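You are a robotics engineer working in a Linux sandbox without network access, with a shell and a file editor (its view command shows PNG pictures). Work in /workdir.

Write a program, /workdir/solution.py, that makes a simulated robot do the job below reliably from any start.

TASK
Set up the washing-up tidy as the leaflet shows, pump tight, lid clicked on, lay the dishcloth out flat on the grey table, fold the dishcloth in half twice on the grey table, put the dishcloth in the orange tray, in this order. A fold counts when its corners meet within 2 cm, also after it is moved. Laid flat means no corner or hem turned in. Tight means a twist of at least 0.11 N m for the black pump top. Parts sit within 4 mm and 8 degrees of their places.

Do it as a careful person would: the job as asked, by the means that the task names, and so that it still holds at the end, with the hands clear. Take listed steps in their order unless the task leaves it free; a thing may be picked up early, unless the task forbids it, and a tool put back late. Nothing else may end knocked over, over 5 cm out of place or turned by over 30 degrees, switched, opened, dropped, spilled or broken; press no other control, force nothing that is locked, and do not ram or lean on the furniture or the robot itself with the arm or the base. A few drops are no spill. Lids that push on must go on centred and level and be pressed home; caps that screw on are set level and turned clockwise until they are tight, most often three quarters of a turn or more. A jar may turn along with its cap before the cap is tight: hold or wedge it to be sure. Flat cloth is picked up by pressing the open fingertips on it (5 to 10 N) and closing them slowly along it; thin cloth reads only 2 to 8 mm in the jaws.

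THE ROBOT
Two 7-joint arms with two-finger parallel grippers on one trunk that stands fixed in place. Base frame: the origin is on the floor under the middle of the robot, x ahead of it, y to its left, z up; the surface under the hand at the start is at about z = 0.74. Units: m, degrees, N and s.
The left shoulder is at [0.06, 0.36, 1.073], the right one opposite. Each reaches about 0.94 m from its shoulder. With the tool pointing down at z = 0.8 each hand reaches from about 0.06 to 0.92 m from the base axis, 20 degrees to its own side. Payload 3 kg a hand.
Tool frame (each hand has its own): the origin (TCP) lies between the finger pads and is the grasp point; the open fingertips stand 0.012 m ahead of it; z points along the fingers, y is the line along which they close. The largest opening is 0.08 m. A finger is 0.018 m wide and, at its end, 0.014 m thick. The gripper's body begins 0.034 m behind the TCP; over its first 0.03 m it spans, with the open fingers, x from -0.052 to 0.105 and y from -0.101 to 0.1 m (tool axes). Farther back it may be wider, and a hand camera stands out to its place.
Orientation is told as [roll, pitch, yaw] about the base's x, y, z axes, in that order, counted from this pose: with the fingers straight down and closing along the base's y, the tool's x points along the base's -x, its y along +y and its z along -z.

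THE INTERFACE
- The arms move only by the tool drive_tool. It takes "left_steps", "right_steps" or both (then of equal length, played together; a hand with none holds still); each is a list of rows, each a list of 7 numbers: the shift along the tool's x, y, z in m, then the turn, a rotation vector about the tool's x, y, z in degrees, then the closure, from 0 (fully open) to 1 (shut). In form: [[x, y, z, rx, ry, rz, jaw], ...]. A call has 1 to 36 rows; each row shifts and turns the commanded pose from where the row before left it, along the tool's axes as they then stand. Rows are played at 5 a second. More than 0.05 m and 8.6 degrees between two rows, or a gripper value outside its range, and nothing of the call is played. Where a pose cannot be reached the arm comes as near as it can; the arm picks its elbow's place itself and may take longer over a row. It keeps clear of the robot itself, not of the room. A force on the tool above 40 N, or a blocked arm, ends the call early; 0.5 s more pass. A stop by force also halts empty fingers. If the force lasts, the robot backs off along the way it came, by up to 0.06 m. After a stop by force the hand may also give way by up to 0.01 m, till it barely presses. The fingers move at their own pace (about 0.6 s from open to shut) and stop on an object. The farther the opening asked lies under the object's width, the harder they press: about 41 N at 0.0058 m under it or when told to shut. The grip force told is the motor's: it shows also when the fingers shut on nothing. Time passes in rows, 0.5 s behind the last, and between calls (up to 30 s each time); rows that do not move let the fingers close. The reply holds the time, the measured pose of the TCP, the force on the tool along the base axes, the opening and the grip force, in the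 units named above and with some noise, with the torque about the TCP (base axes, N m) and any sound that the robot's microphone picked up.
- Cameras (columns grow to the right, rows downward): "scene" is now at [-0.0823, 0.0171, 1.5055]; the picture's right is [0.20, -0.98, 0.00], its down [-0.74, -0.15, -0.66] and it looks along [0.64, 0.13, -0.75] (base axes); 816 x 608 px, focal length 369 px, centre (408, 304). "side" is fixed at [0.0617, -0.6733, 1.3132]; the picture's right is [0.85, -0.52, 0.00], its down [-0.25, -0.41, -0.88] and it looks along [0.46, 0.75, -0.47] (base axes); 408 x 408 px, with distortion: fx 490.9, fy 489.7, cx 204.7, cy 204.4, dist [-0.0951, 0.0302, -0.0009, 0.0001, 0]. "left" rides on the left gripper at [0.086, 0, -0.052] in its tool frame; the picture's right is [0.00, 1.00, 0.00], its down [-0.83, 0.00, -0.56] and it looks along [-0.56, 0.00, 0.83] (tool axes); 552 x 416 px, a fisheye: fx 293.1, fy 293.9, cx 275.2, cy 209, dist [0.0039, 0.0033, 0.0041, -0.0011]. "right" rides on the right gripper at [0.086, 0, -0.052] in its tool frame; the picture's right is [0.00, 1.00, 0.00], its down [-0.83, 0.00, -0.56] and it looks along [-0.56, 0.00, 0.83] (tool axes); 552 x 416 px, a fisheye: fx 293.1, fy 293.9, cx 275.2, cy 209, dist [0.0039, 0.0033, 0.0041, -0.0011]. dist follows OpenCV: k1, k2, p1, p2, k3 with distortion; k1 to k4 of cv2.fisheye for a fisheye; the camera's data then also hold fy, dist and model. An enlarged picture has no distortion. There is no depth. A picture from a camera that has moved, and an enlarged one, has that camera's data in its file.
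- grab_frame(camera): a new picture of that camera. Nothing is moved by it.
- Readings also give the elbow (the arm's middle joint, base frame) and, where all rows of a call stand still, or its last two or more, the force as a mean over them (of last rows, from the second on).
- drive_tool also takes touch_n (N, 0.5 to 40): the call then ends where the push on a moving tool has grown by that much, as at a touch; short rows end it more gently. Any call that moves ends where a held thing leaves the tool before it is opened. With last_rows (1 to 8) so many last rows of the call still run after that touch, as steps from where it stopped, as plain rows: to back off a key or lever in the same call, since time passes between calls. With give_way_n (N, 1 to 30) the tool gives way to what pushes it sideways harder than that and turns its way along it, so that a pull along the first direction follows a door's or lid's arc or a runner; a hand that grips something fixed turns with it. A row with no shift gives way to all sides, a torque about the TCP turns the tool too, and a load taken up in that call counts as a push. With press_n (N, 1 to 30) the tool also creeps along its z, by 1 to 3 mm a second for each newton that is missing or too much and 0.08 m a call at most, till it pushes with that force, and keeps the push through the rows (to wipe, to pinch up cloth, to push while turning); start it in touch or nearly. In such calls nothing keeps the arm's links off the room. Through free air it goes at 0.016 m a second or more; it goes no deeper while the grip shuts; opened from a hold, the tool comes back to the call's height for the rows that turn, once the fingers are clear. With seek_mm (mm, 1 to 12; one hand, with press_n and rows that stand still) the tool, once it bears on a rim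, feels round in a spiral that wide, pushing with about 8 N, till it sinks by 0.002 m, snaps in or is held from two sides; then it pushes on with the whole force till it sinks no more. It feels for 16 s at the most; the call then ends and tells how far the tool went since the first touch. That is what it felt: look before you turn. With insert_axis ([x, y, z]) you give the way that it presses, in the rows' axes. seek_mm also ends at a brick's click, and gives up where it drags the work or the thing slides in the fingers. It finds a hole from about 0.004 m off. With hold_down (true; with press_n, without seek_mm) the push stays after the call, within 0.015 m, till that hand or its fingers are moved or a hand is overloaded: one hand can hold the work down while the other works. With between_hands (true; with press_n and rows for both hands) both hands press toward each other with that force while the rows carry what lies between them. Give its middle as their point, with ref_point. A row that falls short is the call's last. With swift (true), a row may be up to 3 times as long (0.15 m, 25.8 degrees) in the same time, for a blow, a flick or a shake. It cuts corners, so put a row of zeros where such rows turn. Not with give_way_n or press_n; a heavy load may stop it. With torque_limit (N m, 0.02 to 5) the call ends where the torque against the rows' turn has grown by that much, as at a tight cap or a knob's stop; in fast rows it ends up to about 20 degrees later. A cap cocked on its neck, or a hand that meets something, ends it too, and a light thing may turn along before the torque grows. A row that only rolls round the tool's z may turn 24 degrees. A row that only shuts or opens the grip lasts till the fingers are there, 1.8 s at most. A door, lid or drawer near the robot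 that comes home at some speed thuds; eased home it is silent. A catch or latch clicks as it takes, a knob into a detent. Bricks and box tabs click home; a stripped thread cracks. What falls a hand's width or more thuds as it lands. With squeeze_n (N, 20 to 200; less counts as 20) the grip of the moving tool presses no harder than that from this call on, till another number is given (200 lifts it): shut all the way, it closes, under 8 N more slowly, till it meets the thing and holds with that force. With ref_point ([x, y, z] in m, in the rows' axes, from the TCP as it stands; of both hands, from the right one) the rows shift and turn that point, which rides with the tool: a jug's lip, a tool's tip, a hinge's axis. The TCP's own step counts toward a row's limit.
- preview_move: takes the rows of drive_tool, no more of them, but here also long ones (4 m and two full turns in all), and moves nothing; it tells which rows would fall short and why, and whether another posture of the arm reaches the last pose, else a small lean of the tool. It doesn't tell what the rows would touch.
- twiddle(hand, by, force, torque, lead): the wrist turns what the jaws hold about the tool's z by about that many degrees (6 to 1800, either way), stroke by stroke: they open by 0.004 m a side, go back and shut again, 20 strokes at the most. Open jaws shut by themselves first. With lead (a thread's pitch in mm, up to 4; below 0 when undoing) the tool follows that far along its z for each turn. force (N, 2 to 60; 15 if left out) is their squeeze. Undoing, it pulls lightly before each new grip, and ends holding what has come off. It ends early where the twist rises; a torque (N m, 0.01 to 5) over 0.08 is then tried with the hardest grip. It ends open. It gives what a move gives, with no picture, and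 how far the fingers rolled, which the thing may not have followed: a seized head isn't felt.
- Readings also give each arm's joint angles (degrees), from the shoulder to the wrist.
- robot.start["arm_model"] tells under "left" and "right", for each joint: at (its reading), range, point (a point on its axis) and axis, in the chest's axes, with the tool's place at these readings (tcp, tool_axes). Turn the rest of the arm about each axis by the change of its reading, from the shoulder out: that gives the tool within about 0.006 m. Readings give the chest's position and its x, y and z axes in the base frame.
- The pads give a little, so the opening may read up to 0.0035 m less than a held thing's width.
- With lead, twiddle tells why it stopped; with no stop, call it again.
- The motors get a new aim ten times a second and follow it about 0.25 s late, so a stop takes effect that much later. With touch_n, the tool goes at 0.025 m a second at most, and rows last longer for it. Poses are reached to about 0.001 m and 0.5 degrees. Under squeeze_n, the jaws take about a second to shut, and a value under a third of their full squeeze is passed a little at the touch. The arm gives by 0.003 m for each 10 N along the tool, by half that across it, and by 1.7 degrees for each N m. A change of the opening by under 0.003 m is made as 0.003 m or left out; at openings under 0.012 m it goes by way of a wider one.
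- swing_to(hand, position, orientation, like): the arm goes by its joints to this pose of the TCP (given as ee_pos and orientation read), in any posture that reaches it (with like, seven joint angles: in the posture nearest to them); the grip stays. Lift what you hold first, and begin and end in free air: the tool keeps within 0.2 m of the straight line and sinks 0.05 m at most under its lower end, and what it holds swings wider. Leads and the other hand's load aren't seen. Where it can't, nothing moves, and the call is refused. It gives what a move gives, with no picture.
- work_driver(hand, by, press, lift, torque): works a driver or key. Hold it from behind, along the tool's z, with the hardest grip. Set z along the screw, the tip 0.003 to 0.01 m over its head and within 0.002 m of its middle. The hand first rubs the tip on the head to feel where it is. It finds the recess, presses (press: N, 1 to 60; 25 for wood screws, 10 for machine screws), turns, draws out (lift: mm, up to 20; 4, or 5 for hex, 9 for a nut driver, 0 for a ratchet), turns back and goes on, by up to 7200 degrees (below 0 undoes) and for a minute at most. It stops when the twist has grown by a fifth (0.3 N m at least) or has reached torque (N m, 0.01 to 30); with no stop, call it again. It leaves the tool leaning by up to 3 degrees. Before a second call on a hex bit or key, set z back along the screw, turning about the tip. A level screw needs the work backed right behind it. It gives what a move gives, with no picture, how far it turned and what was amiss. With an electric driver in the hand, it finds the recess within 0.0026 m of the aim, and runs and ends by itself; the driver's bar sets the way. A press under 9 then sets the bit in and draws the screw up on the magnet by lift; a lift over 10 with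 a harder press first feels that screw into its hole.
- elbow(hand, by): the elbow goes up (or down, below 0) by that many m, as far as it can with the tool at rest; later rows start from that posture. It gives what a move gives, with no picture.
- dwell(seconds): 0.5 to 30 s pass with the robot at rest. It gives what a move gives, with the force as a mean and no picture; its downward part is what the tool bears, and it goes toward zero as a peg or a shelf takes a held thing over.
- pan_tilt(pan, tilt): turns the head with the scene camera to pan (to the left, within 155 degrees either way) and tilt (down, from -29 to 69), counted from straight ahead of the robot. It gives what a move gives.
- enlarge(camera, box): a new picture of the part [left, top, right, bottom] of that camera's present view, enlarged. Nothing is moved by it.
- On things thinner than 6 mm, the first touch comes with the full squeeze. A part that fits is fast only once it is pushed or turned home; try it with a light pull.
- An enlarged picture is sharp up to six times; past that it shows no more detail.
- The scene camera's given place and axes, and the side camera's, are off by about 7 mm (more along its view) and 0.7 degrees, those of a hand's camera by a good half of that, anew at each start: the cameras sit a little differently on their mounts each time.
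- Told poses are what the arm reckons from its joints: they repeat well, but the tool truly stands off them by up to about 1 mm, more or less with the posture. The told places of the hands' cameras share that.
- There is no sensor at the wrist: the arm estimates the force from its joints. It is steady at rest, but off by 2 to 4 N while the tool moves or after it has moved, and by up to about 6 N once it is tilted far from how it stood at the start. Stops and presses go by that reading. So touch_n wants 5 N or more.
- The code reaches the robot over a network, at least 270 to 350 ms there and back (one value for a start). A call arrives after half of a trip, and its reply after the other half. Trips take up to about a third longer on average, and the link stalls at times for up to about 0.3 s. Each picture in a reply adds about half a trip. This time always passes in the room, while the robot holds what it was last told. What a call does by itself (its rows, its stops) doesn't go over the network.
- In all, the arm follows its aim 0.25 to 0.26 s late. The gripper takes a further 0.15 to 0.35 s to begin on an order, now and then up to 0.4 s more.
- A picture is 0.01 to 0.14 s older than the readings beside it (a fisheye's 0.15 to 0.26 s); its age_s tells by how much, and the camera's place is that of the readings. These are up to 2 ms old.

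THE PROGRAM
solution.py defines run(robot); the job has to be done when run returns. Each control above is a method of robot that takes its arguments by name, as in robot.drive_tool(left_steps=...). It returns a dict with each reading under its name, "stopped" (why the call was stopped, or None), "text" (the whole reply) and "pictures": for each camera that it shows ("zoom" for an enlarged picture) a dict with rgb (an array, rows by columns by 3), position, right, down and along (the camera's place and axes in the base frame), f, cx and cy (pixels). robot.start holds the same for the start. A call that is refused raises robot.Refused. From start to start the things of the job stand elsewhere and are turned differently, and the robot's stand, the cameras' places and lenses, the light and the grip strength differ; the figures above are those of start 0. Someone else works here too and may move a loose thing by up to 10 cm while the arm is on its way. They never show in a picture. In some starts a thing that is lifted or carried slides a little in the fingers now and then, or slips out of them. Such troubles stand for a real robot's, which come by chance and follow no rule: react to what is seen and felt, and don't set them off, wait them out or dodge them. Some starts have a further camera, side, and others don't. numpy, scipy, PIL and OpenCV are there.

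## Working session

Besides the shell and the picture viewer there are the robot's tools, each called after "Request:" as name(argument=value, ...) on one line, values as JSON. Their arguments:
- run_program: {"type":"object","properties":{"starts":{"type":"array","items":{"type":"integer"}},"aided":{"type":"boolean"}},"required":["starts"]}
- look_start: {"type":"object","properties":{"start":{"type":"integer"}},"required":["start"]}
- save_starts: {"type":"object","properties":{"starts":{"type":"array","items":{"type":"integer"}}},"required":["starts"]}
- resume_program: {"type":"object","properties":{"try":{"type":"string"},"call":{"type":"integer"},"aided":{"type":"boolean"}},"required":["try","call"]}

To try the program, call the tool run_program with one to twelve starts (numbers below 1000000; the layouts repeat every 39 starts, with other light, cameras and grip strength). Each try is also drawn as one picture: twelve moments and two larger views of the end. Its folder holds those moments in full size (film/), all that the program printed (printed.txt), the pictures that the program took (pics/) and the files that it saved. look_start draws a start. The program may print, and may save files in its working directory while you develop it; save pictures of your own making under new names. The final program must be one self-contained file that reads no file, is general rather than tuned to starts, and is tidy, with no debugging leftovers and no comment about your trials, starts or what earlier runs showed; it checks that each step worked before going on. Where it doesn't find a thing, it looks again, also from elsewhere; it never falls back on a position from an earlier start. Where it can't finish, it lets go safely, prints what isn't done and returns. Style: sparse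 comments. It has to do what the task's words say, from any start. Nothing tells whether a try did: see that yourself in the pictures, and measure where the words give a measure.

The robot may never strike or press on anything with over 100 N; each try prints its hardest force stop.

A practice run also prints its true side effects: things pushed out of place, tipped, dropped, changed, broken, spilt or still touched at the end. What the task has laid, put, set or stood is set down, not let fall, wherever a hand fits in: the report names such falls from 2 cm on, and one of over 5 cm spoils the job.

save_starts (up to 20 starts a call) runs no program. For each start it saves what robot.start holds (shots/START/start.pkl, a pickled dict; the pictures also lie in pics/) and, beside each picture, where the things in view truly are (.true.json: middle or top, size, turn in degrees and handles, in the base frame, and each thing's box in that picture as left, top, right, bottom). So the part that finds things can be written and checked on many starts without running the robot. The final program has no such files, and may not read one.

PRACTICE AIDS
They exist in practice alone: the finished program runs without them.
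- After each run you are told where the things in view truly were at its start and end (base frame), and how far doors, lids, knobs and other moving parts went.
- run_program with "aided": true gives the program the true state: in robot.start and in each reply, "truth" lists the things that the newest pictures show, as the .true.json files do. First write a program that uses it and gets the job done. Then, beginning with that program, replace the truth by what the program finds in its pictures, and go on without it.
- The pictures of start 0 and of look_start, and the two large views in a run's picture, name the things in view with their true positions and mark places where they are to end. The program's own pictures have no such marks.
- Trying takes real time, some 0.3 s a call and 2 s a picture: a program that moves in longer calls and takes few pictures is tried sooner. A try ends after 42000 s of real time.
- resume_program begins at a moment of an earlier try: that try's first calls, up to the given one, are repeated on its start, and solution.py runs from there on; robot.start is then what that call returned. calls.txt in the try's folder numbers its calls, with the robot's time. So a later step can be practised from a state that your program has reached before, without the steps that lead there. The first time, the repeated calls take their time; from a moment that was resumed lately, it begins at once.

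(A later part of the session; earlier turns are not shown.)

```bash
cd /workdir; cat src/a_core.py
```

```text
"""Sets up the washing-up tidy, lays the dishcloth flat, folds it twice and puts it in the tray."""
from collections import namedtuple

import cv2
import numpy as np
from scipy import ndimage
from scipy.optimize import least_squares
from scipy.spatial.transform import Rotation

TABLE = 0.74
AHEAD, LEFT, UP = np.eye(3)
OPEN = 0.08
GIVE = 0.00045  # m per N that the arm yields downward


class Trouble(Exception):
    """A step did not work out."""


# ---------------------------------------------------------------- geometry

def vec(*parts):
    return np.hstack(parts).astype(float)


def norm(v):
    return np.linalg.norm(v, axis=-1)


def unit(v):
    return v / np.maximum(norm(v), 1e-12)[..., None]


def wrap(angle, period=360.0):
    return (angle + period / 2) % period - period / 2


def heading(angle):
    a = np.radians(angle)
    return np.stack([np.cos(a), np.sin(a), np.zeros_like(a)], -1)


def bearing(v):
    return np.degrees(np.arctan2(v[..., 1], v[..., 0]))


def at_height(p, z):
    return vec(p[:2], z)


def spin(rotvec):
    return Rotation.from_rotvec(rotvec, degrees=True).as_matrix()


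def spin_of(matrix):
    return Rotation.from_matrix(matrix).as_rotvec(degrees=True)


def tool_axes(yaw, pitch=0.0, roll=0.0):
    return Rotation.from_euler('xyz', [roll, pitch, yaw], degrees=True).as_matrix() * [-1, 1, -1]


def apply(matrix, v):
    return (matrix @ v[..., None])[..., 0]


def spins(rotvecs):
    return spin(rotvecs.reshape(-1, 3)).reshape(rotvecs.shape + (3,))


def lattice(*ranges):
    return np.stack(np.meshgrid(*ranges, indexing='ij'), -1).reshape(-1, len(ranges))


def balls(points, radius=0.0):
    points = np.atleast_2d(points)
    return np.c_[points, np.full(len(points), radius)]


# ---------------------------------------------------------------- obstacles

def box(centre, size, axes=np.eye(3)):
    def distance(points):
        d = np.abs((points - centre) @ axes) - np.asarray(size) / 2
        return norm(np.maximum(d, 0)) + np.minimum(d.max(-1), 0)
    return distance


def cylinder(foot, axis, radius, low, high):
    def distance(points):
        d = points - foot
        along = d @ axis
        across = np.sqrt(np.maximum((d * d).sum(-1) - along ** 2, 0)) - radius
        beyond = np.maximum(low - along, along - high)
        return np.hypot(np.maximum(across, 0), np.maximum(beyond, 0)) + np.minimum(np.maximum(across, beyond), 0)
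    return distance


def half_space(point, normal):
    return lambda points: (points - point) @ normal


def cluster(spheres):
    def distance(points):
        squares = (points ** 2).sum(-1)[..., None] - 2 * points @ spheres[:, :3].T + (spheres[:, :3] ** 2).sum(-1)
        return (np.sqrt(np.maximum(squares, 0)) - spheres[:, 3]).min(-1)
    return distance


def clearance(solids, spheres):
    """Least distance of each set of spheres (..., n, 4) from the solids."""
    least = np.full(spheres.shape[:-2], 1.0)
    for solid in solids:
        least = np.minimum(least, (solid(spheres[..., :3]) - spheres[..., 3]).min(-1))
    return least


def separation(first, second):
    """Least distance between two sets of spheres (..., n, 4)."""
    a, b = first[..., :3], second[..., :3]
    squares = (a ** 2).sum(-1)[..., :, None] - 2 * a @ np.swapaxes(b, -1, -2) + (b ** 2).sum(-1)[..., None, :]
    return (np.sqrt(np.maximum(squares, 0)) - first[..., :, None, 3] - second[..., None, :, 3]).min((-1, -2))


def carried(spheres, pos, axes):
    centres = spheres[:, :3] @ np.swapaxes(axes, -1, -2) + pos[..., None, :]
    return np.concatenate([centres, np.broadcast_to(spheres[:, 3:], centres.shape[:-1] + (1,))], -1)


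def finger_spheres(gap):
    outline = [(0, 0.012), (0.014, 0.012), (0, -0.002), (0.016, -0.002), (0.021, -0.014), (0.027, -0.027)]
    return balls([(x, side * (gap / 2 + y), z) for side in (-1, 1) for x in (-0.009, 0, 0.009) for y, z in outline])


PALM = np.vstack([
    balls(lattice([-0.012, 0.012], np.linspace(-0.093, 0.093, 15), [-0.043]), 0.009),
    balls(lattice([0], np.linspace(-0.082, 0.082, 7), [-0.062, -0.09]), 0.022),
    balls(lattice([-0.043], [-0.008, 0.008], [-0.051, -0.073]), 0.01),
    balls([(0.094, 0, -0.062)], 0.021),
    balls(np.linspace((0.03, 0, -0.09), (0.075, 0, -0.07), 5), 0.009),
    balls(lattice([0], [0], [-0.125, -0.155, -0.2]), 0.046),
    balls(lattice([0], [-0.075, 0.075], [-0.13]), 0.026)])
HULL = np.vstack([PALM[PALM[:, 3] > 0.02], balls(lattice([0], [-0.035, 0, 0.035], [-0.012]), 0.025), balls((-0.038, 0, -0.062), 0.019)])


# ---------------------------------------------------------------- kinematics

class Chain:
    """Kinematics of one arm, for many postures at once (angles in degrees)."""

    def __init__(self, model, chest, chest_axes, side):
        frame = np.array(chest_axes, float).T
        self.at = np.array(model['at'], float)
        self.low, self.high = np.array(model['range'], float).T
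        self.points = np.array(model['point']) @ frame.T + chest
        self.axes = unit(np.array(model['axis']) @ frame.T)
        self.tcp = frame @ model['tcp'] + chest
        self.tool = Rotation.from_matrix(frame @ np.array(model['tool_axes']).T).as_matrix()
        shoulder, _, upper, elbow, wrist, _, last = self.points
        ahead = self.axes[4] * np.sign(self.axes[4] @ (wrist - elbow))
        inward = -side * self.axes[5]
        self.flesh = {
            2: np.vstack([balls(np.linspace(shoulder, upper, 4)[1:], 0.075), balls(elbow + side * 0.05 * self.axes[3], 0.066)]),
            3: np.vstack([balls(elbow - side * 0.05 * self.axes[3], 0.066), balls(wrist - 0.37 * ahead, 0.07)]),
            4: np.vstack([balls([wrist - d * ahead for d in (0.3, 0.24)], 0.064),
                          balls([wrist - d * ahead + s * inward for d, s in ((0.18, 0.04), (0.12, 0.07), (0.06, 0.08))], 0.052),
                          balls(wrist + 0.07 * inward, 0.061)]),
            5: np.vstack([balls(np.linspace(wrist, last - 0.145 * self.tool[:, 2], 3), 0.054), balls(last - 0.045 * self.tool[:, 2], 0.05)])}

    def links(self, q):
        turn, shift, frames = np.eye(3), np.zeros(3), []
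        for i in range(7):
            a = np.radians(q[..., i] - self.at[i])[..., None, None]
            k = np.cross(np.eye(3), self.axes[i])
            step = np.eye(3) + np.sin(a) * k + (1 - np.cos(a)) * (k @ k)
            shift = shift + apply(turn, self.points[i] - step @ self.points[i])
            turn = turn @ step
            frames.append((turn, shift))
        return frames

    def pose(self, q):
        turn, shift = self.links(q)[-1]
        return turn @ self.tcp + shift, turn @ self.tool

    def spheres(self, q):
        frames = self.links(q)
        return np.concatenate([carried(s, frames[i][1], frames[i][0]) for i, s in self.flesh.items()], -2)

    def approach(self, q, pos, axes, rounds, swivel=None):
        """Least joint motion toward the pose; with swivel, the elbow goes that far out of the arm's upright plane."""
        for _ in range(rounds):
            frames = self.links(q)
            points = np.stack([turn @ p + shift for (turn, shift), p in zip(frames, self.points)], -2)
            hinges = np.stack([turn @ a for (turn, _), a in zip(frames, self.axes)], -2)
            turn, shift = frames[-1]
            now = turn @ self.tcp + shift
            twist = 0.5 * np.cross(turn @ self.tool, axes, axis=-2).sum(-1)
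            error = np.concatenate([pos - now, 0.3 * twist], -1)
            slope = np.concatenate([np.cross(hinges, now[..., None, :] - points), 0.3 * hinges], -1)
            if swivel is not None:
                across = unit(np.cross(UP, points[..., 4, :] - self.points[0]))
                out = ((points[..., 3, :] - self.points[0]) * across).sum(-1)
                lever = (np.cross(hinges, points[..., 3:4, :] - points) * across[..., None, :]).sum(-1) * (np.arange(7) < 3)
                error = np.concatenate([error, 0.3 * (swivel - out)[..., None]], -1)
                slope = np.concatenate([slope, 0.3 * lever[..., None]], -1)
            damped = np.swapaxes(slope, -1, -2) @ slope + 2e-5 * np.eye(error.shape[-1])
            step = np.degrees(slope @ np.linalg.solve(damped, error[..., None]))[..., 0]
            q = q + step / np.maximum(np.abs(step).max(-1, keepdims=True) / 25, 1)
        return q

    def solve(self, pos, axes, swivel):
        wrist = pos - 0.207 * axes[..., 2] - self.points[0]
        q = np.zeros(pos.shape[:-1] + (7,)) + [0, 0, 0, 120, 0, 60, 0]
        q[..., 0] = bearing(wrist) * self.axes[0, 2]
        q[..., 1] = np.interp(norm(wrist[..., :2]), [0.3, 0.55, 0.8], [-35, 5, 65])
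        q[..., 3] = np.interp(norm(wrist), [0.3, 0.55, 0.8], [165, 125, 45])
        for _ in range(2):
            turn, _ = self.links(q)[-1]
            now = turn @ self.tool
            rest = np.swapaxes(now, -1, -2) @ axes
            roll = np.degrees(np.arctan2(rest[..., 1, 0] - rest[..., 0, 1], rest[..., 0, 0] + rest[..., 1, 1]))
            q[..., 6] += roll * np.sign(self.axes[6] @ self.tool[:, 2])
            q = self.approach(q, pos, axes, 9, swivel)
        middle = (self.low + self.high) / 2
        return self.approach(middle + wrap(q - middle), pos, axes, 3)

    def follow(self, q, positions, axes):
        """Postures along a path (first index), and for each step whether the arm gets there in comfort."""
        path = []
        for p, a in zip(positions, axes):
            q = self.approach(q, p, a, 3)
            path.append(q)
        path = np.array(path)
        p, a = self.pose(path)
        reached = (norm(p - positions) < 0.001) & (np.abs(a - axes).max((-1, -2)) < 0.01)
        return path, reached & (self.leeway(path) > 3) & (path[..., 3] > 30)

    def leeway(self, q):
        return np.minimum(q - self.low, self.high - q).min(-1)


# ---------------------------------------------------------------- the robot

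Pose = namedtuple('Pose', 'pos axes')
Station = namedtuple('Station', 'cost pos axes above q room tag')


class Hand:
    def __init__(self, body, name, side):
        start = body.robot.start
        self.body, self.name, self.side = body, name, side
        self.chain = Chain(start['arm_model'][name], np.array(start['chest position']), start['chest axes'], side)
        self.load = np.zeros((0, 4))
        self.read(start)
        self.aim = Pose(self.pos, self.axes)
        self.jaw = 1.0 if start[name + '_grasp_force'] > 5 else float(np.clip(1 - self.gap / OPEN, 0, 1))

    def read(self, reply):
        if self.name + '_ee_pos' in reply:
            self.pos, angles, self.force, self.torque, self.q = (
                np.array(reply[f'{self.name}_{key}'], float) for key in ('ee_pos', 'orientation', 'ft_force', 'ft_torque', 'joint angles'))
            self.axes = tool_axes(*angles[::-1])
            self.gap = reply[self.name + '_finger_gap']

    @property
    def other(self):
        return self.body.right if self.side > 0 else self.body.left

    def spheres(self, q, load=None):
        load = self.load if load is None else load
        own = np.vstack([PALM, finger_spheres(self.gap), load])
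        return np.concatenate([self.chain.spheres(q), carried(own, *self.chain.pose(q))], -2)

    def hull(self, q):
        return np.concatenate([self.chain.spheres(q), carried(HULL, *self.chain.pose(q))], -2)

    def bulk(self):
        return cluster(self.hull(self.q))

    def stations(self, options, solids, gap, rise, margin=0.003, load=None, near=(), alone=False, keep=40):
        """Ranks tool poses (pos, axes, cost, tag) that can be reached straight down from `rise` above.

        The solids in `near` only have to clear the palm and the arm.
        """
        pos, axes, cost = (np.array([o[i] for o in options], float) for i in range(3))
        fingers = finger_spheres(gap) if load is None else np.vstack([finger_spheres(gap), load])
        solids, near, mate = list(solids), list(near), [] if alone else [self.other.bulk()]
        room = clearance(solids + near, carried(PALM, pos, axes))
        for share in (0, 0.15, 0.4, 1):
            ok = room > margin
            lifted = pos[ok] + share * rise * UP
            room[ok] = np.minimum(room[ok], clearance(solids, carried(fingers, lifted, axes[ok])))
            if share:
                room[ok] = np.minimum(room[ok], clearance(solids + near, carried(PALM, lifted, axes[ok])))
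        wrist = norm(pos - 0.207 * axes[..., 2] - self.chain.points[0])
        usable = np.flatnonzero((room > margin) & (wrist < 0.81))
        order = usable[np.argsort((cost + crowding(room))[usable])]
        found = []
        for first in range(0, len(order), keep):
            swivels = -self.side * np.array([0, 0.07, 0.15, -0.07])
            index = np.repeat(order[first:first + keep], len(swivels))
            swivel = np.tile(swivels, len(index) // len(swivels))
            heights = np.linspace(0, rise, 2 + int(rise / 0.03))[:, None, None] * UP
            q = self.chain.solve(pos[index], axes[index], swivel)
            path, fine = self.chain.follow(q, pos[index] + heights, np.broadcast_to(axes[index], (len(heights),) + axes[index].shape))
            arm_room = clearance(solids + near + mate, self.chain.spheres(path)).min(0)
            hand_room = clearance(mate, carried(PALM, pos[index] + heights, axes[index])).min(0)
            strain = (np.maximum(15 - self.chain.leeway(path).min(0), 0) / 10 + np.maximum(12 - np.abs(path[..., 5]).min(0), 0) / 6
                      + np.maximum(45 - path[..., 3].min(0), 0) / 15 + np.abs(path[-1] - self.q).max(-1) / 300 + (q[:, 2] / 90) ** 2)
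            total = cost[index] + crowding(room[index]) + crowding(np.minimum(arm_room, hand_room) / 2) + strain
            for k in np.flatnonzero(fine.all(0) & (arm_room > margin + 0.003) & (hand_room > 0.01)):
                i = index[k]
                found.append(Station(total[k], pos[i], axes[i], pos[i] + rise * UP, path[-1, k], room[i], options[i][3]))
            if len(found) > 5:
                break
        return sorted(found, key=lambda s: s.cost)

    def swing_room(self, start, end, solids, level):
        """Clearance of a move by the joints, or -1 if it strays or tips what is held."""
        q = np.linspace(start, end, 3 + int(np.abs(end - start).max() / 4))
        pos, axes = self.chain.pose(q)
        line = np.linspace(pos[0], pos[-1], 20)
        stray = norm(pos[:, None] - line).min(1).max() > 0.17 or pos[:, 2].min() < min(pos[0, 2], pos[-1, 2]) - 0.04
        if stray or (level and (axes[:, 2] @ axes[0, 2]).min() < np.cos(np.radians(level))):
            return -1
        room = clearance(solids, self.spheres(q))
        needed = np.minimum(np.minimum(room[0] + 0.002 * np.arange(len(q)), room[-1] + 0.002 * np.arange(len(q))[::-1]) - 0.003, 0.025)
        return (room - needed).min()

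    def route(self, goal, solids, level=None):
        solids = list(solids) + [self.other.bulk()]
        if self.swing_room(self.q, goal, solids, level) > 0:
            return [goal]
        (start_pos, start_axes), (end_pos, end_axes) = self.chain.pose(self.q), self.chain.pose(goal)
        random = np.random.default_rng(0)
        for attempt in range(60):
            count = 1 + attempt % 3
            shares = (np.arange(count) + random.uniform(0.2, 0.8, count) if attempt > 2 else np.arange(count) + 0.5) / count
            q = self.q + shares[:, None] * (goal - self.q)
            pos = start_pos + shares[:, None] * (end_pos - start_pos)
            pos = pos + [0, -0.03 * self.side, 0.03] + random.uniform(-1, 1, (count, 3)) * min(0.004 * attempt, 0.12) + 0.002 * attempt * UP
            axes = self.chain.pose(q)[1]
            if level:
                lean = np.cross(apply(axes, start_axes[2]), UP)
                axes = spin(np.degrees(np.arcsin(np.clip(norm(lean), 0, 1)))[:, None] * unit(lean)) @ axes
            q = self.chain.approach(q, pos, axes, 8)
            stops = [self.q, *q, goal]
            free = self.chain.leeway(q).min() > 3 and clearance(solids, self.spheres(q)).min() > 0.02
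            if free and all(self.swing_room(a, b, solids, level) > 0 for a, b in zip(stops, stops[1:])):
                return stops[1:]
        return None

    def swing(self, stations, solids, level=None):
        """Goes above the first of the stations to which there is a free way."""
        for station in stations[:8]:
            route = self.route(station.q, solids, level)
            if route is None:
                continue
            try:
                for q in route:
                    pos, axes = (station.above, station.axes) if q is route[-1] else self.chain.pose(q)
                    angles = Rotation.from_matrix(axes * [-1, 1, -1]).as_euler('xyz', degrees=True)
                    reply = self.body.call('swing_to', hand=self.name, position=pos.tolist(), orientation=angles.tolist(), like=q.tolist())
                    self.aim = Pose(self.pos, self.axes) if reply['stopped'] else Pose(pos, axes)
                    if reply['stopped']:
                        raise Trouble(f'the {self.name} arm was stopped: {reply["stopped"]}')
                return station
            except self.body.robot.Refused as e:
                log('   REFUSED', e)  #DEV
                continue
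        raise Trouble(f'there is no free way for the {self.name} arm')

    def park(self, solids):
        pos = vec(0.4, 0.36 if self.side > 0 else -0.48, 1.1)
        if norm(self.pos - pos) > 0.03:
            self.swing(self.stations([(pos, tool_axes(yaw), abs(yaw) / 50, None) for yaw in (0, -20, 20)], solids, self.gap, 0.0), solids)

    def rows(self, poses):
        rows = []
        for pos, axes, jaw in poses:
            rows.append([*((pos - self.aim.pos) @ self.aim.axes).tolist(), *spin_of(self.aim.axes.T @ axes).tolist(), float(jaw)])
            self.aim, self.jaw = Pose(pos, axes), float(jaw)
        return rows

    def resync(self, stopped, pressed):
        """Rows count from the commanded pose, which stops and presses shift."""
        if stopped:
            self.aim = Pose(self.pos, self.axes)
        elif pressed:
            self.aim = Pose(self.pos - GIVE * self.force[2] * UP, self.aim.axes)
        elif norm(self.force) < 7 and (norm(self.aim.pos - self.pos) > 0.005 or norm(spin_of(self.aim.axes @ self.axes.T)) > 1.5):
            self.aim = Pose(self.pos, self.axes)

    def path(self, pos=None, axes=None, step=0.03, turn=7.0, count=1, start=None):
        start = start or self.aim
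        shift = np.zeros(3) if pos is None else pos - start[0]
        rotvec = np.zeros(3) if axes is None else spin_of(axes @ start[1].T)
        count = int(max(count, np.ceil(norm(shift) / step), np.ceil(norm(rotvec) / turn)))
        return [(start[0] + s * shift, spin(s * rotvec) @ start[1], self.jaw) for s in np.arange(1, count + 1) / count]

    def move(self, pos=None, axes=None, step=0.03, turn=7.0, count=1, **options):
        return self.body.play({self: self.path(pos, axes, step, turn, count)}, **options)

    def set_gap(self, gap, **options):
        self.jaw = float(np.clip(1 - gap / OPEN, 0, 1))
        return self.move(**options)

    def press(self, force, rows, **options):
        return self.move(count=rows, press_n=force, insert_axis=(-UP @ self.axes).tolist(), **options)


def crowding(room):
    return 3 * np.exp(-np.maximum(room, 0) / 0.007)


class Body:
    def __init__(self, robot):
        self.robot = robot
        self.left, self.right = Hand(self, 'left', 1), Hand(self, 'right', -1)
        self.heard = ''

    def call(self, control, **arguments):
        reply = getattr(self.robot, control)(**arguments)
        self.left.read(reply)
        self.right.read(reply)
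        self.heard += str(reply.get('heard') or '')
        trace(self, control, arguments, reply)  #DEV
        return reply

    def play(self, paths, **options):
        rows = {hand.name + '_steps': hand.rows(poses) for hand, poses in paths.items()}
        for first in range(0, len(next(iter(rows.values()))), 36):
            reply = self.call('drive_tool', **{key: r[first:first + 36] for key, r in rows.items()}, **options)
            if reply['stopped']:
                break
        for hand in paths:
            hand.resync(reply['stopped'], 'press_n' in options)
        return reply
```

```bash
cd /workdir; cat src/g_courses.py; cat src/e_sheet.py
```

```text
# ---------------------------------------------------------------- courses for one hand or both

# A way is a list of marks; the jaws close along the bearing `closing`, and `pace` is the length of a row.
Mark = namedtuple('Mark', 'pos closing tilt gap pace')
Step = namedtuple('Step', 'pos axes gap pace')
Course = namedtuple('Course', 'cost steps tag station', defaults=[None, None])
AWKWARD = 19


def steps_of(hand, way, flip, lean=0.0):
    """The fingertips tilt toward the closing bearing and lean to its left; high up, they also lean to keep the wrist in easy reach."""
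    pos, closing, tilt, gap, pace = (np.array(column, float) for column in zip(*way))
    ahead, height = heading(closing), pos[:, 2] - TABLE
    axes = spin(tilt[:, None] * np.cross(ahead, UP)) @ spin((lean * ahead.T).T) @ spin((closing + flip)[:, None] * UP) @ tool_axes(0)
    wrist = pos - 0.207 * axes[..., 2] - hand.chain.points[0]
    far = np.clip(norm(wrist) - 0.755, 0, 0.1) * np.clip((height - 0.05) / 0.05, 0, 1)
    near = np.clip(0.28 - wrist[:, 0], 0, 0.11) * np.clip((height - 0.08) / 0.12, 0, 1)
    ease = far[:, None] * unit(np.cross(wrist, UP)) + near[:, None] * LEFT
    return list(map(Step, pos, spin(300 * ease * (gap == 0)[:, None]) @ axes, gap, pace))


def refined(pos, axes):
    """Paths (first index) with poses put in so that no step is long, and where the given poses now are."""
    more, given = [(pos[0], axes[0])], [0]
    for i in range(len(pos) - 1):
        shift, turn = pos[i + 1] - pos[i], spin_of(axes[i + 1] @ np.swapaxes(axes[i], -1, -2))
        count = int(np.ceil(max(norm(shift).max() / 0.05, norm(turn).max() / 12) - 0.001))
        more += [(pos[i] + n / count * shift, spin(n / count * turn) @ axes[i]) for n in range(1, count + 1)]
        given.append(len(more) - 1)
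    return *map(np.array, zip(*more)), np.array(given)


class Crew:
    """Chooses among courses and plays them. A plan gives a course for each hand that takes part."""

    def __init__(self, body, room):
        self.body, self.room, self.hands = body, room, (body.left, body.right)

    def rank(self, hand, courses, without):
        """The courses that the arm follows best, their costs, and the room that they take at each step."""
        level, *solids = self.room.solids('cloth', *without)
        options = [(c.steps[0].pos, c.steps[0].axes, c.cost, n) for n, c in enumerate(courses)]
        stations = hand.stations(options, [level] + solids, courses[0].steps[0].gap, 0.05, alone=True, keep=len(options))
        if not stations:
            raise Trouble(f'the {hand.name} hand cannot get there')
        poses = [[(s.above, s.axes)] + courses[s.tag].steps for s in stations]
        pos, axes, given = refined(*(np.array([[pose[i] for pose in row] for row in poses]).swapaxes(0, 1) for i in range(2)))
        q, fine = hand.chain.follow(np.array([s.q for s in stations]), pos, axes)
        cost = (np.array([s.cost for s in stations]) + np.maximum(20 - hand.chain.leeway(q).min(0), 0) / 10
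                + np.maximum(50 - q[..., 3].min(0), 0) / 6 + 40 * ~fine.all(0))
        order = np.argsort(cost)
        keep = order[np.sort(np.unique([stations[i].tag for i in order], return_index=True)[1])][:48]
        q, pos, axes = q[:, keep], pos[:, keep], axes[:, keep]
        table = box(vec(self.room.front + 0.5, 0, TABLE - 0.1), (1, 2, 0.2))
        fingers = np.array([carried(finger_spheres(step.gap), pos[i], axes[i]) for step, i in zip(courses[0].steps, given[1:])])
        room = np.vstack([clearance(solids + [table], hand.chain.spheres(q)) / 2, clearance(solids + [table], carried(PALM, pos, axes)),
                          clearance(solids, fingers)]).min(0)
        ranked = [courses[stations[i].tag]._replace(station=stations[i]) for i in keep]
        return ranked, cost[keep] + crowding(room) + 40 * (room < 0.003), hand.hull(q[given])

    def together(self, courses, *without):
        """The cheapest plan for both hands, from a function that lists a hand's courses."""
        (lefts, left_costs, left_hulls), (rights, right_costs, right_hulls) = (self.rank(hand, courses(hand), without) for hand in self.hands)
        apart = np.array([separation(left_hulls[:, i, None], right_hulls).min(0) for i in range(len(lefts))])
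        costs = left_costs[:, None] + right_costs + crowding(apart / 2) + 40 * (apart < 0.004)
        i, j = np.unravel_index(costs.argmin(), costs.shape)
        log('   PLAN both %.1f' % costs[i, j], lefts[i].tag, rights[j].tag, 'apart %.3f' % apart[i, j])  #DEV
        if costs[i, j] > AWKWARD:
            raise Trouble('the hands cannot do that together')
        return dict(zip(self.hands, (lefts[i], rights[j])))

    def alone(self, courses, *without, hands=None):
        best = AWKWARD, None
        for hand in hands or self.hands:
            try:
                ranked, costs, _ = self.rank(hand, courses(hand), without)
            except Trouble:
                continue
            if costs.min() < best[0]:
                best = costs.min(), {hand: ranked[costs.argmin()]}
        if not best[1]:
            raise Trouble('neither hand can do that')
        log('   PLAN %s %.1f' % (next(iter(best[1])).name, best[0]), next(iter(best[1].values())).tag)  #DEV
        return best[1]

    def arrive(self, plan):
        """The hands come one after the other, a little wide of their places, and then to their first steps."""
        self.body.play({hand: [(*hand.aim, 1 - course.steps[0].gap / OPEN)] for hand, course in plan.items()})
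        middle, hands = np.mean([course.station.pos for course in plan.values()], 0), list(plan)[::-1]
        hands[0].other.park(self.room.solids())
        for hand in hands:
            station = plan[hand].station
            aside = station.above + 0.04 * unit(at_height(station.pos - middle, 0)) + 0.02 * UP
            q = hand.chain.approach(station.q, aside, station.axes, 5)
            if norm(hand.chain.pose(q)[0] - aside) < 0.001 and q[3] > 30 and hand.chain.leeway(q) > 3:
                station = station._replace(above=aside, q=q)
            hand.swing([station], self.room.solids())
        self.play({hand: [c.steps[0]._replace(pos=c.station.above), c.steps[0]] for hand, c in plan.items()})

    def play(self, steps, **options):
        """Gives whether a touch has ended the steps; where the cloth slips out, they go on."""
        paths = {hand: [(*hand.aim, hand.jaw)] for hand in steps}
        for goals in zip(*steps.values()):
            goals = dict(zip(steps, goals))
            count = max(max(len(hand.path(goal.pos, goal.axes, goal.pace, 8.0, start=paths[hand][-1])),
                            abs(OPEN * (1 - paths[hand][-1][2]) - goal.gap) / (2 * goal.pace)) for hand, goal in goals.items())
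            for hand, goal in goals.items():
                poses = hand.path(goal.pos, goal.axes, 1, 180, round(count), paths[hand][-1])
                jaws = np.linspace(paths[hand][-1][2], 1 - goal.gap / OPEN, len(poses) + 1)[1:]
                paths[hand] += [(pos, axes, jaw) for (pos, axes, _), jaw in zip(poses, jaws)]
        stopped = self.body.play({hand: path[1:] for hand, path in paths.items()}, **options)['stopped'] or ''
        if 'left the tool' in stopped:
            log('   SLIP')  #DEV
            for hand in steps:
                hand.jaw = 1.0
            done = 1 + np.argmin([norm(step.pos - hand.pos) + 10 * step.gap for step in steps[hand]])
            return done < len(steps[hand]) and self.play({hand: rest[done:] for hand, rest in steps.items()}, **options)
        if stopped and 'touch_n' not in options:
            raise Trouble('a hand was stopped: ' + stopped)
        return bool(stopped)

    def perform(self, plan, first, last=None, **options):
        return self.play({hand: course.steps[first:last] for hand, course in plan.items()}, **options)

    def bear(self, plan, force, last):
        """Goes down to the second step till each hand bears with about that force, and on to the last step at that height."""
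        rest = {hand: hand.force[2] for hand in plan}
        sinks = {hand: 0.7 * GIVE * force - 0.009 * norm(hand.axes[:2, 2]) for hand in plan}
        lowered = lambda hand, steps: [step._replace(pos=step.pos - sinks[hand] * UP) for step in steps]
        for _ in range(4):
            self.play({hand: lowered(hand, course.steps[1:2] * 2) for hand, course in plan.items()})
            missing = {hand: force - (hand.force[2] - rest[hand] + (hand.pos[2] - hand.aim.pos[2]) / GIVE) / 2 for hand in plan}
            if max(map(abs, missing.values())) < 0.3 * force + 0.5:
                break
            sinks = {hand: sinks[hand] + GIVE * missing[hand] for hand in plan}
        self.play({hand: lowered(hand, course.steps[2:last]) for hand, course in plan.items()})

    def check_grip(self, plan, least, most):
        """Backs out unless the jaws of each hand are between these openings."""
        if any(hand.gap > most for hand in plan):
            self.body.play({hand: hand.path(count=3) for hand in plan})
        log('   HELD', [hand.gap for hand in plan])  #DEV
        if not all(least < hand.gap < most for hand in plan):
            self.back_out(plan)
            raise Trouble('the grip has missed')

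    def back_out(self, plan):
        self.play({hand: [c.steps[0]._replace(pos=pos) for pos in (hand.pos, c.steps[0].pos, c.station.above)] for hand, c in plan.items()})
# ---------------------------------------------------------------- seeing the cloth

# The cloth's own frame has x along a short hem and y along a long one; corners are numbered anticlockwise.
CLOTH = vec(0.275, 0.33)
CORNERS = np.array([(0, 0), (1, 0), (1, 1), (0, 1)]) * CLOTH
Tip = namedtuple('Tip', 'pos inward fill misfit')


def soft(depth):
    return np.clip(depth / 0.003 + 0.5, 0, 1)


def plaid(points):
    """Greenness of the cloth at points of its own frame: 1 in the checks, 0 beside it."""
    inside = soft(CLOTH / 2 - np.abs(points - CLOTH / 2)).prod(-1)
    check = soft(np.abs(wrap(points - (0.002, 0.0313), vec(0.0346, 0.0341))) - 0.0037).prod(-1)
    return (inside * (0.26 + 0.74 * check)).astype(np.float32)


def patch(number, along, inward):
    """The pattern on a grid that is counted from one of the corners."""
    return plaid(CORNERS[number] + along[:, None, None] * heading(90 * number)[:2] + inward[:, None] * heading(90 * number + 90)[:2])


def sides_of(quad):
    return norm(np.roll(quad, -1, 0) - quad)


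def matched(quad, model):
    """The same corners, in the order of the model's."""
    return min((np.roll(quad, n, 0) for n in range(4)), key=lambda q: norm(q - q.mean(0) - model + model.mean(0)).sum())


class Outline:
    """The cloth as seen from above, in a level picture of 1 mm pixels."""
    STEP = 0.001

    def __init__(self, view, centre):
        self.grid = ground_grid(at_height(centre, TABLE + 0.003), 0.3, self.STEP)
        self.image = view.sample(self.grid)  #DEV
        red, green, blue = np.log(cv2.GaussianBlur(view.sample(self.grid), (0, 0), 0.9) + 6).transpose(2, 0, 1)
        tint, warmth = green - (red + blue) / 2, green - red
        grey = (np.abs(tint - 0.015) < 0.05) & (np.abs(warmth) < 0.25) & (green > 3.5)
        if grey.any():
            tint, warmth = tint - np.median(tint[grey]), warmth - np.median(warmth[grey])
        checks = cv2.morphologyEx(((tint > 0.17) & (warmth > 0.15)).astype(np.uint8), cv2.MORPH_OPEN, disc(1))
        if checks.sum() < 2000:
            raise Trouble('the dishcloth is not in view')
        mask = cv2.dilate(checks, disc(10)) & (tint > 0.05) & (warmth > 0.03)
        mask = cv2.morphologyEx(cv2.morphologyEx(mask, cv2.MORPH_CLOSE, disc(4)), cv2.MORPH_OPEN, disc(2))
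        contour = max(cv2.findContours(mask, cv2.RETR_EXTERNAL, cv2.CHAIN_APPROX_NONE)[0], key=cv2.contourArea)
        self.mask = cv2.drawContours(np.zeros_like(mask), [contour], 0, 1, -1)
        self.green = (np.clip(tint / np.median(tint[checks > 0]), 0, 1) * cv2.dilate(self.mask, disc(3))).astype(np.float32)
        self.index = contour[:, 0, 1], contour[:, 0, 0]
        self.edge = self.grid[self.index]
        self.share = self.mask.sum() * self.STEP ** 2 / CLOTH.prod()
        self.centre = self.grid[self.mask > 0].mean(0)
        self.whole = view.shows(self.edge) and 0 < contour.min() and contour.max() < len(mask) - 1

    def at(self, points):
        pixels = ((self.grid[0, 0] - points) / self.STEP).astype(np.float32)
        return cv2.remap(self.green, pixels[..., 1], pixels[..., 0], cv2.INTER_LINEAR)

    def spheres(self):
        return balls(self.grid[::25, ::25][self.mask[::25, ::25] > 0] + 0.008 * UP, 0.02)

    def corner(self, pos, inward):
        """How unlike a corner of the cloth this place is, and the place and bisector that fit best."""
        line, search = np.arange(-10, 53) * self.STEP, np.arange(-20, 59) * self.STEP
        weight = (1 / (1 + (np.hypot(*np.meshgrid(line, line)) / 0.05) ** 4)).astype(np.float32)
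        patches = [patch(number, line, line) for number in range(4)]
        found = []
        for angle in inward + np.arange(-24, 25, 3):
            a, b = heading(angle - 45), heading(angle + 45)
            seen = self.at(pos + search[:, None, None] * a + search[None, :, None] * b)
            for pattern in patches + [p.T.copy() for p in patches]:
                misfit, _, (j, i), _ = cv2.minMaxLoc(cv2.matchTemplate(seen, pattern, cv2.TM_SQDIFF, mask=weight))
                found.append((np.sqrt(max(misfit, 0) / (weight ** 2).sum()), pos + (search[i] - line[0]) * a + (search[j] - line[0]) * b, angle))
        return min(found, key=lambda f: f[0])

    def tips(self):
        kernel = disc(20).astype(np.float32)
        fill = cv2.filter2D(self.mask.astype(np.float32), -1, kernel / kernel.sum())[self.index]
        tips = []
        for i in np.flatnonzero((fill <= ndimage.minimum_filter1d(fill, 31, mode='wrap')) & (fill < 0.44)):
            pos = self.edge[i]
            if all(norm(pos - tip.pos) > 0.015 for tip in tips):
                inward = bearing(self.grid[(self.mask > 0) & (norm(self.grid - pos) < 0.025)].mean(0) - pos)
                misfit, *fitted = self.corner(pos, inward)
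                tips.append(Tip(*(fitted if misfit < 0.2 else (pos, inward)), fill[i], misfit))
        return tips

    def border(self):
        """The outline in even steps, anticlockwise, with its direction and how unlike a hem the cloth is there."""
        smooth = ndimage.gaussian_filter1d(self.edge, 4, axis=0, mode='wrap')
        smooth = smooth[::1 if np.cross(smooth, np.roll(smooth, -1, 0))[:, 2].sum() > 0 else -1]
        along = np.r_[0, np.cumsum(norm(np.diff(smooth, axis=0)))]
        line = np.stack([np.interp(np.arange(0, along[-1], self.STEP), along, c) for c in smooth.T], -1)
        ahead = unit(ndimage.gaussian_filter1d(line, 7, axis=0, order=1, mode='wrap'))
        strip = line[:, None] + np.arange(-11, 44)[:, None] * self.STEP * np.cross(UP, ahead)[:, None]
        seen = self.at(np.pad(strip, ((20, 19), (0, 0), (0, 0)), mode='wrap'))
        patterns = [patch(number, np.arange(first, first + 40) * self.STEP, np.arange(-6, 38) * self.STEP) for number in range(4) for first in range(100, 134, 2)]
        misfit = np.min([cv2.matchTemplate(seen, pattern, cv2.TM_SQDIFF).min(1) for pattern in patterns], 0)
        return line, ahead, np.sqrt(np.maximum(misfit, 0) / patterns[0].size)

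    def hems(self):
        """Pairs of tips, clockwise, each with a score for being the two ends of one hem."""
        tips, (line, ahead, misfit) = self.tips(), self.border()
        places = np.array([norm(line - tip.pos).argmin() for tip in tips])
        dents = np.maximum(wrap(bearing(ahead) - bearing(np.roll(ahead, -1, 0))), 0) / 100
        pairs = []
        for first, place in zip(tips, places):
            steps = (places - place) % len(line)
            for second, count in zip(tips, steps):
                if 150 < count < 380 and norm(first.pos - second.pos) > 0.125:
                    arc = np.arange(place + 20, place + count - 20) % len(line)
                    kinks = sum(0.44 - tip.fill for tip, n in zip(tips, steps) if 15 < n < count - 15)
                    ends = np.sort([(tip.misfit, tip.fill) for tip in (first, second)], 0) * [(3, 3), (5, 22)]
                    score = 13 - ends.sum() - 12 * np.minimum(misfit[arc], 0.3).mean() - dents[arc].sum() - 3 * kinks - 0.023 * max(250 - count, 0)
                    pairs.append((score, second, first))
        return sorted(pairs, key=lambda pair: -pair[0])

    def quad(self):
        """Where straight lines fitted to the four sides meet: near left, near right, far right, far left."""
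        rect = cv2.boxPoints(cv2.minAreaRect((self.edge[:, :2] * 1000).astype(np.float32))) / 1000
        lines = []
        for a, b in zip(rect, np.roll(rect, -1, 0)):
            along = unit(b - a)
            out = vec(along[1], -along[0])
            s, d = (self.edge[:, :2] - a) @ along / norm(b - a), (self.edge[:, :2] - a) @ out
            side = (s > 0.15) & (s < 0.85) & (np.abs(d) < 0.04)
            slope, offset = np.polyfit(s[side], d[side], 1) if side.sum() > 20 else (0, 0)
            lines.append((a + offset * out, b - a + slope * out))
        quad = np.array([vec(p + u * np.linalg.solve(np.c_[u, -v], q - p)[0], TABLE) for (p, u), (q, v) in zip(lines, lines[1:] + lines[:1])])
        quad = quad[np.argsort(bearing(quad - quad.mean(0)))]
        return np.roll(quad, -(np.roll(quad, -1, 0) - quad)[:, 1].argmin(), 0)

    def near_side(self):
        """The quad, narrowed to where its near side really is straight."""
        quad = self.quad()
        along = unit(quad[1] - quad[0])
        offsets = self.edge - quad[0]
        reach = (offsets @ along)[np.abs(offsets @ np.cross(UP, along)) < 0.008]
        return np.clip([reach.min(initial=1), reach.max(initial=0)], 0, sides_of(quad)[0])

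    def flaw(self):
        """The worst of the signs that the cloth is not flat, each as a share of what passes."""
        quad, (line, _, misfit) = self.quad(), self.border()
        inward = bearing(unit(np.roll(quad, 1, 0) - quad) + unit(np.roll(quad, -1, 0) - quad))
        signs = [(1 - self.share) / 0.05, np.abs(np.sort(sides_of(quad)) - np.repeat(CLOTH, 2)).max() / 0.008,
                 misfit[norm(line[:, None] - quad).min(1) > 0.035].max() / 0.23, *(self.corner(*c)[0] / 0.15 for c in zip(quad, inward))]
        log('   flaws', np.round(signs, 2), np.round(sides_of(quad) * 1000))  #DEV
        return max(signs)
```

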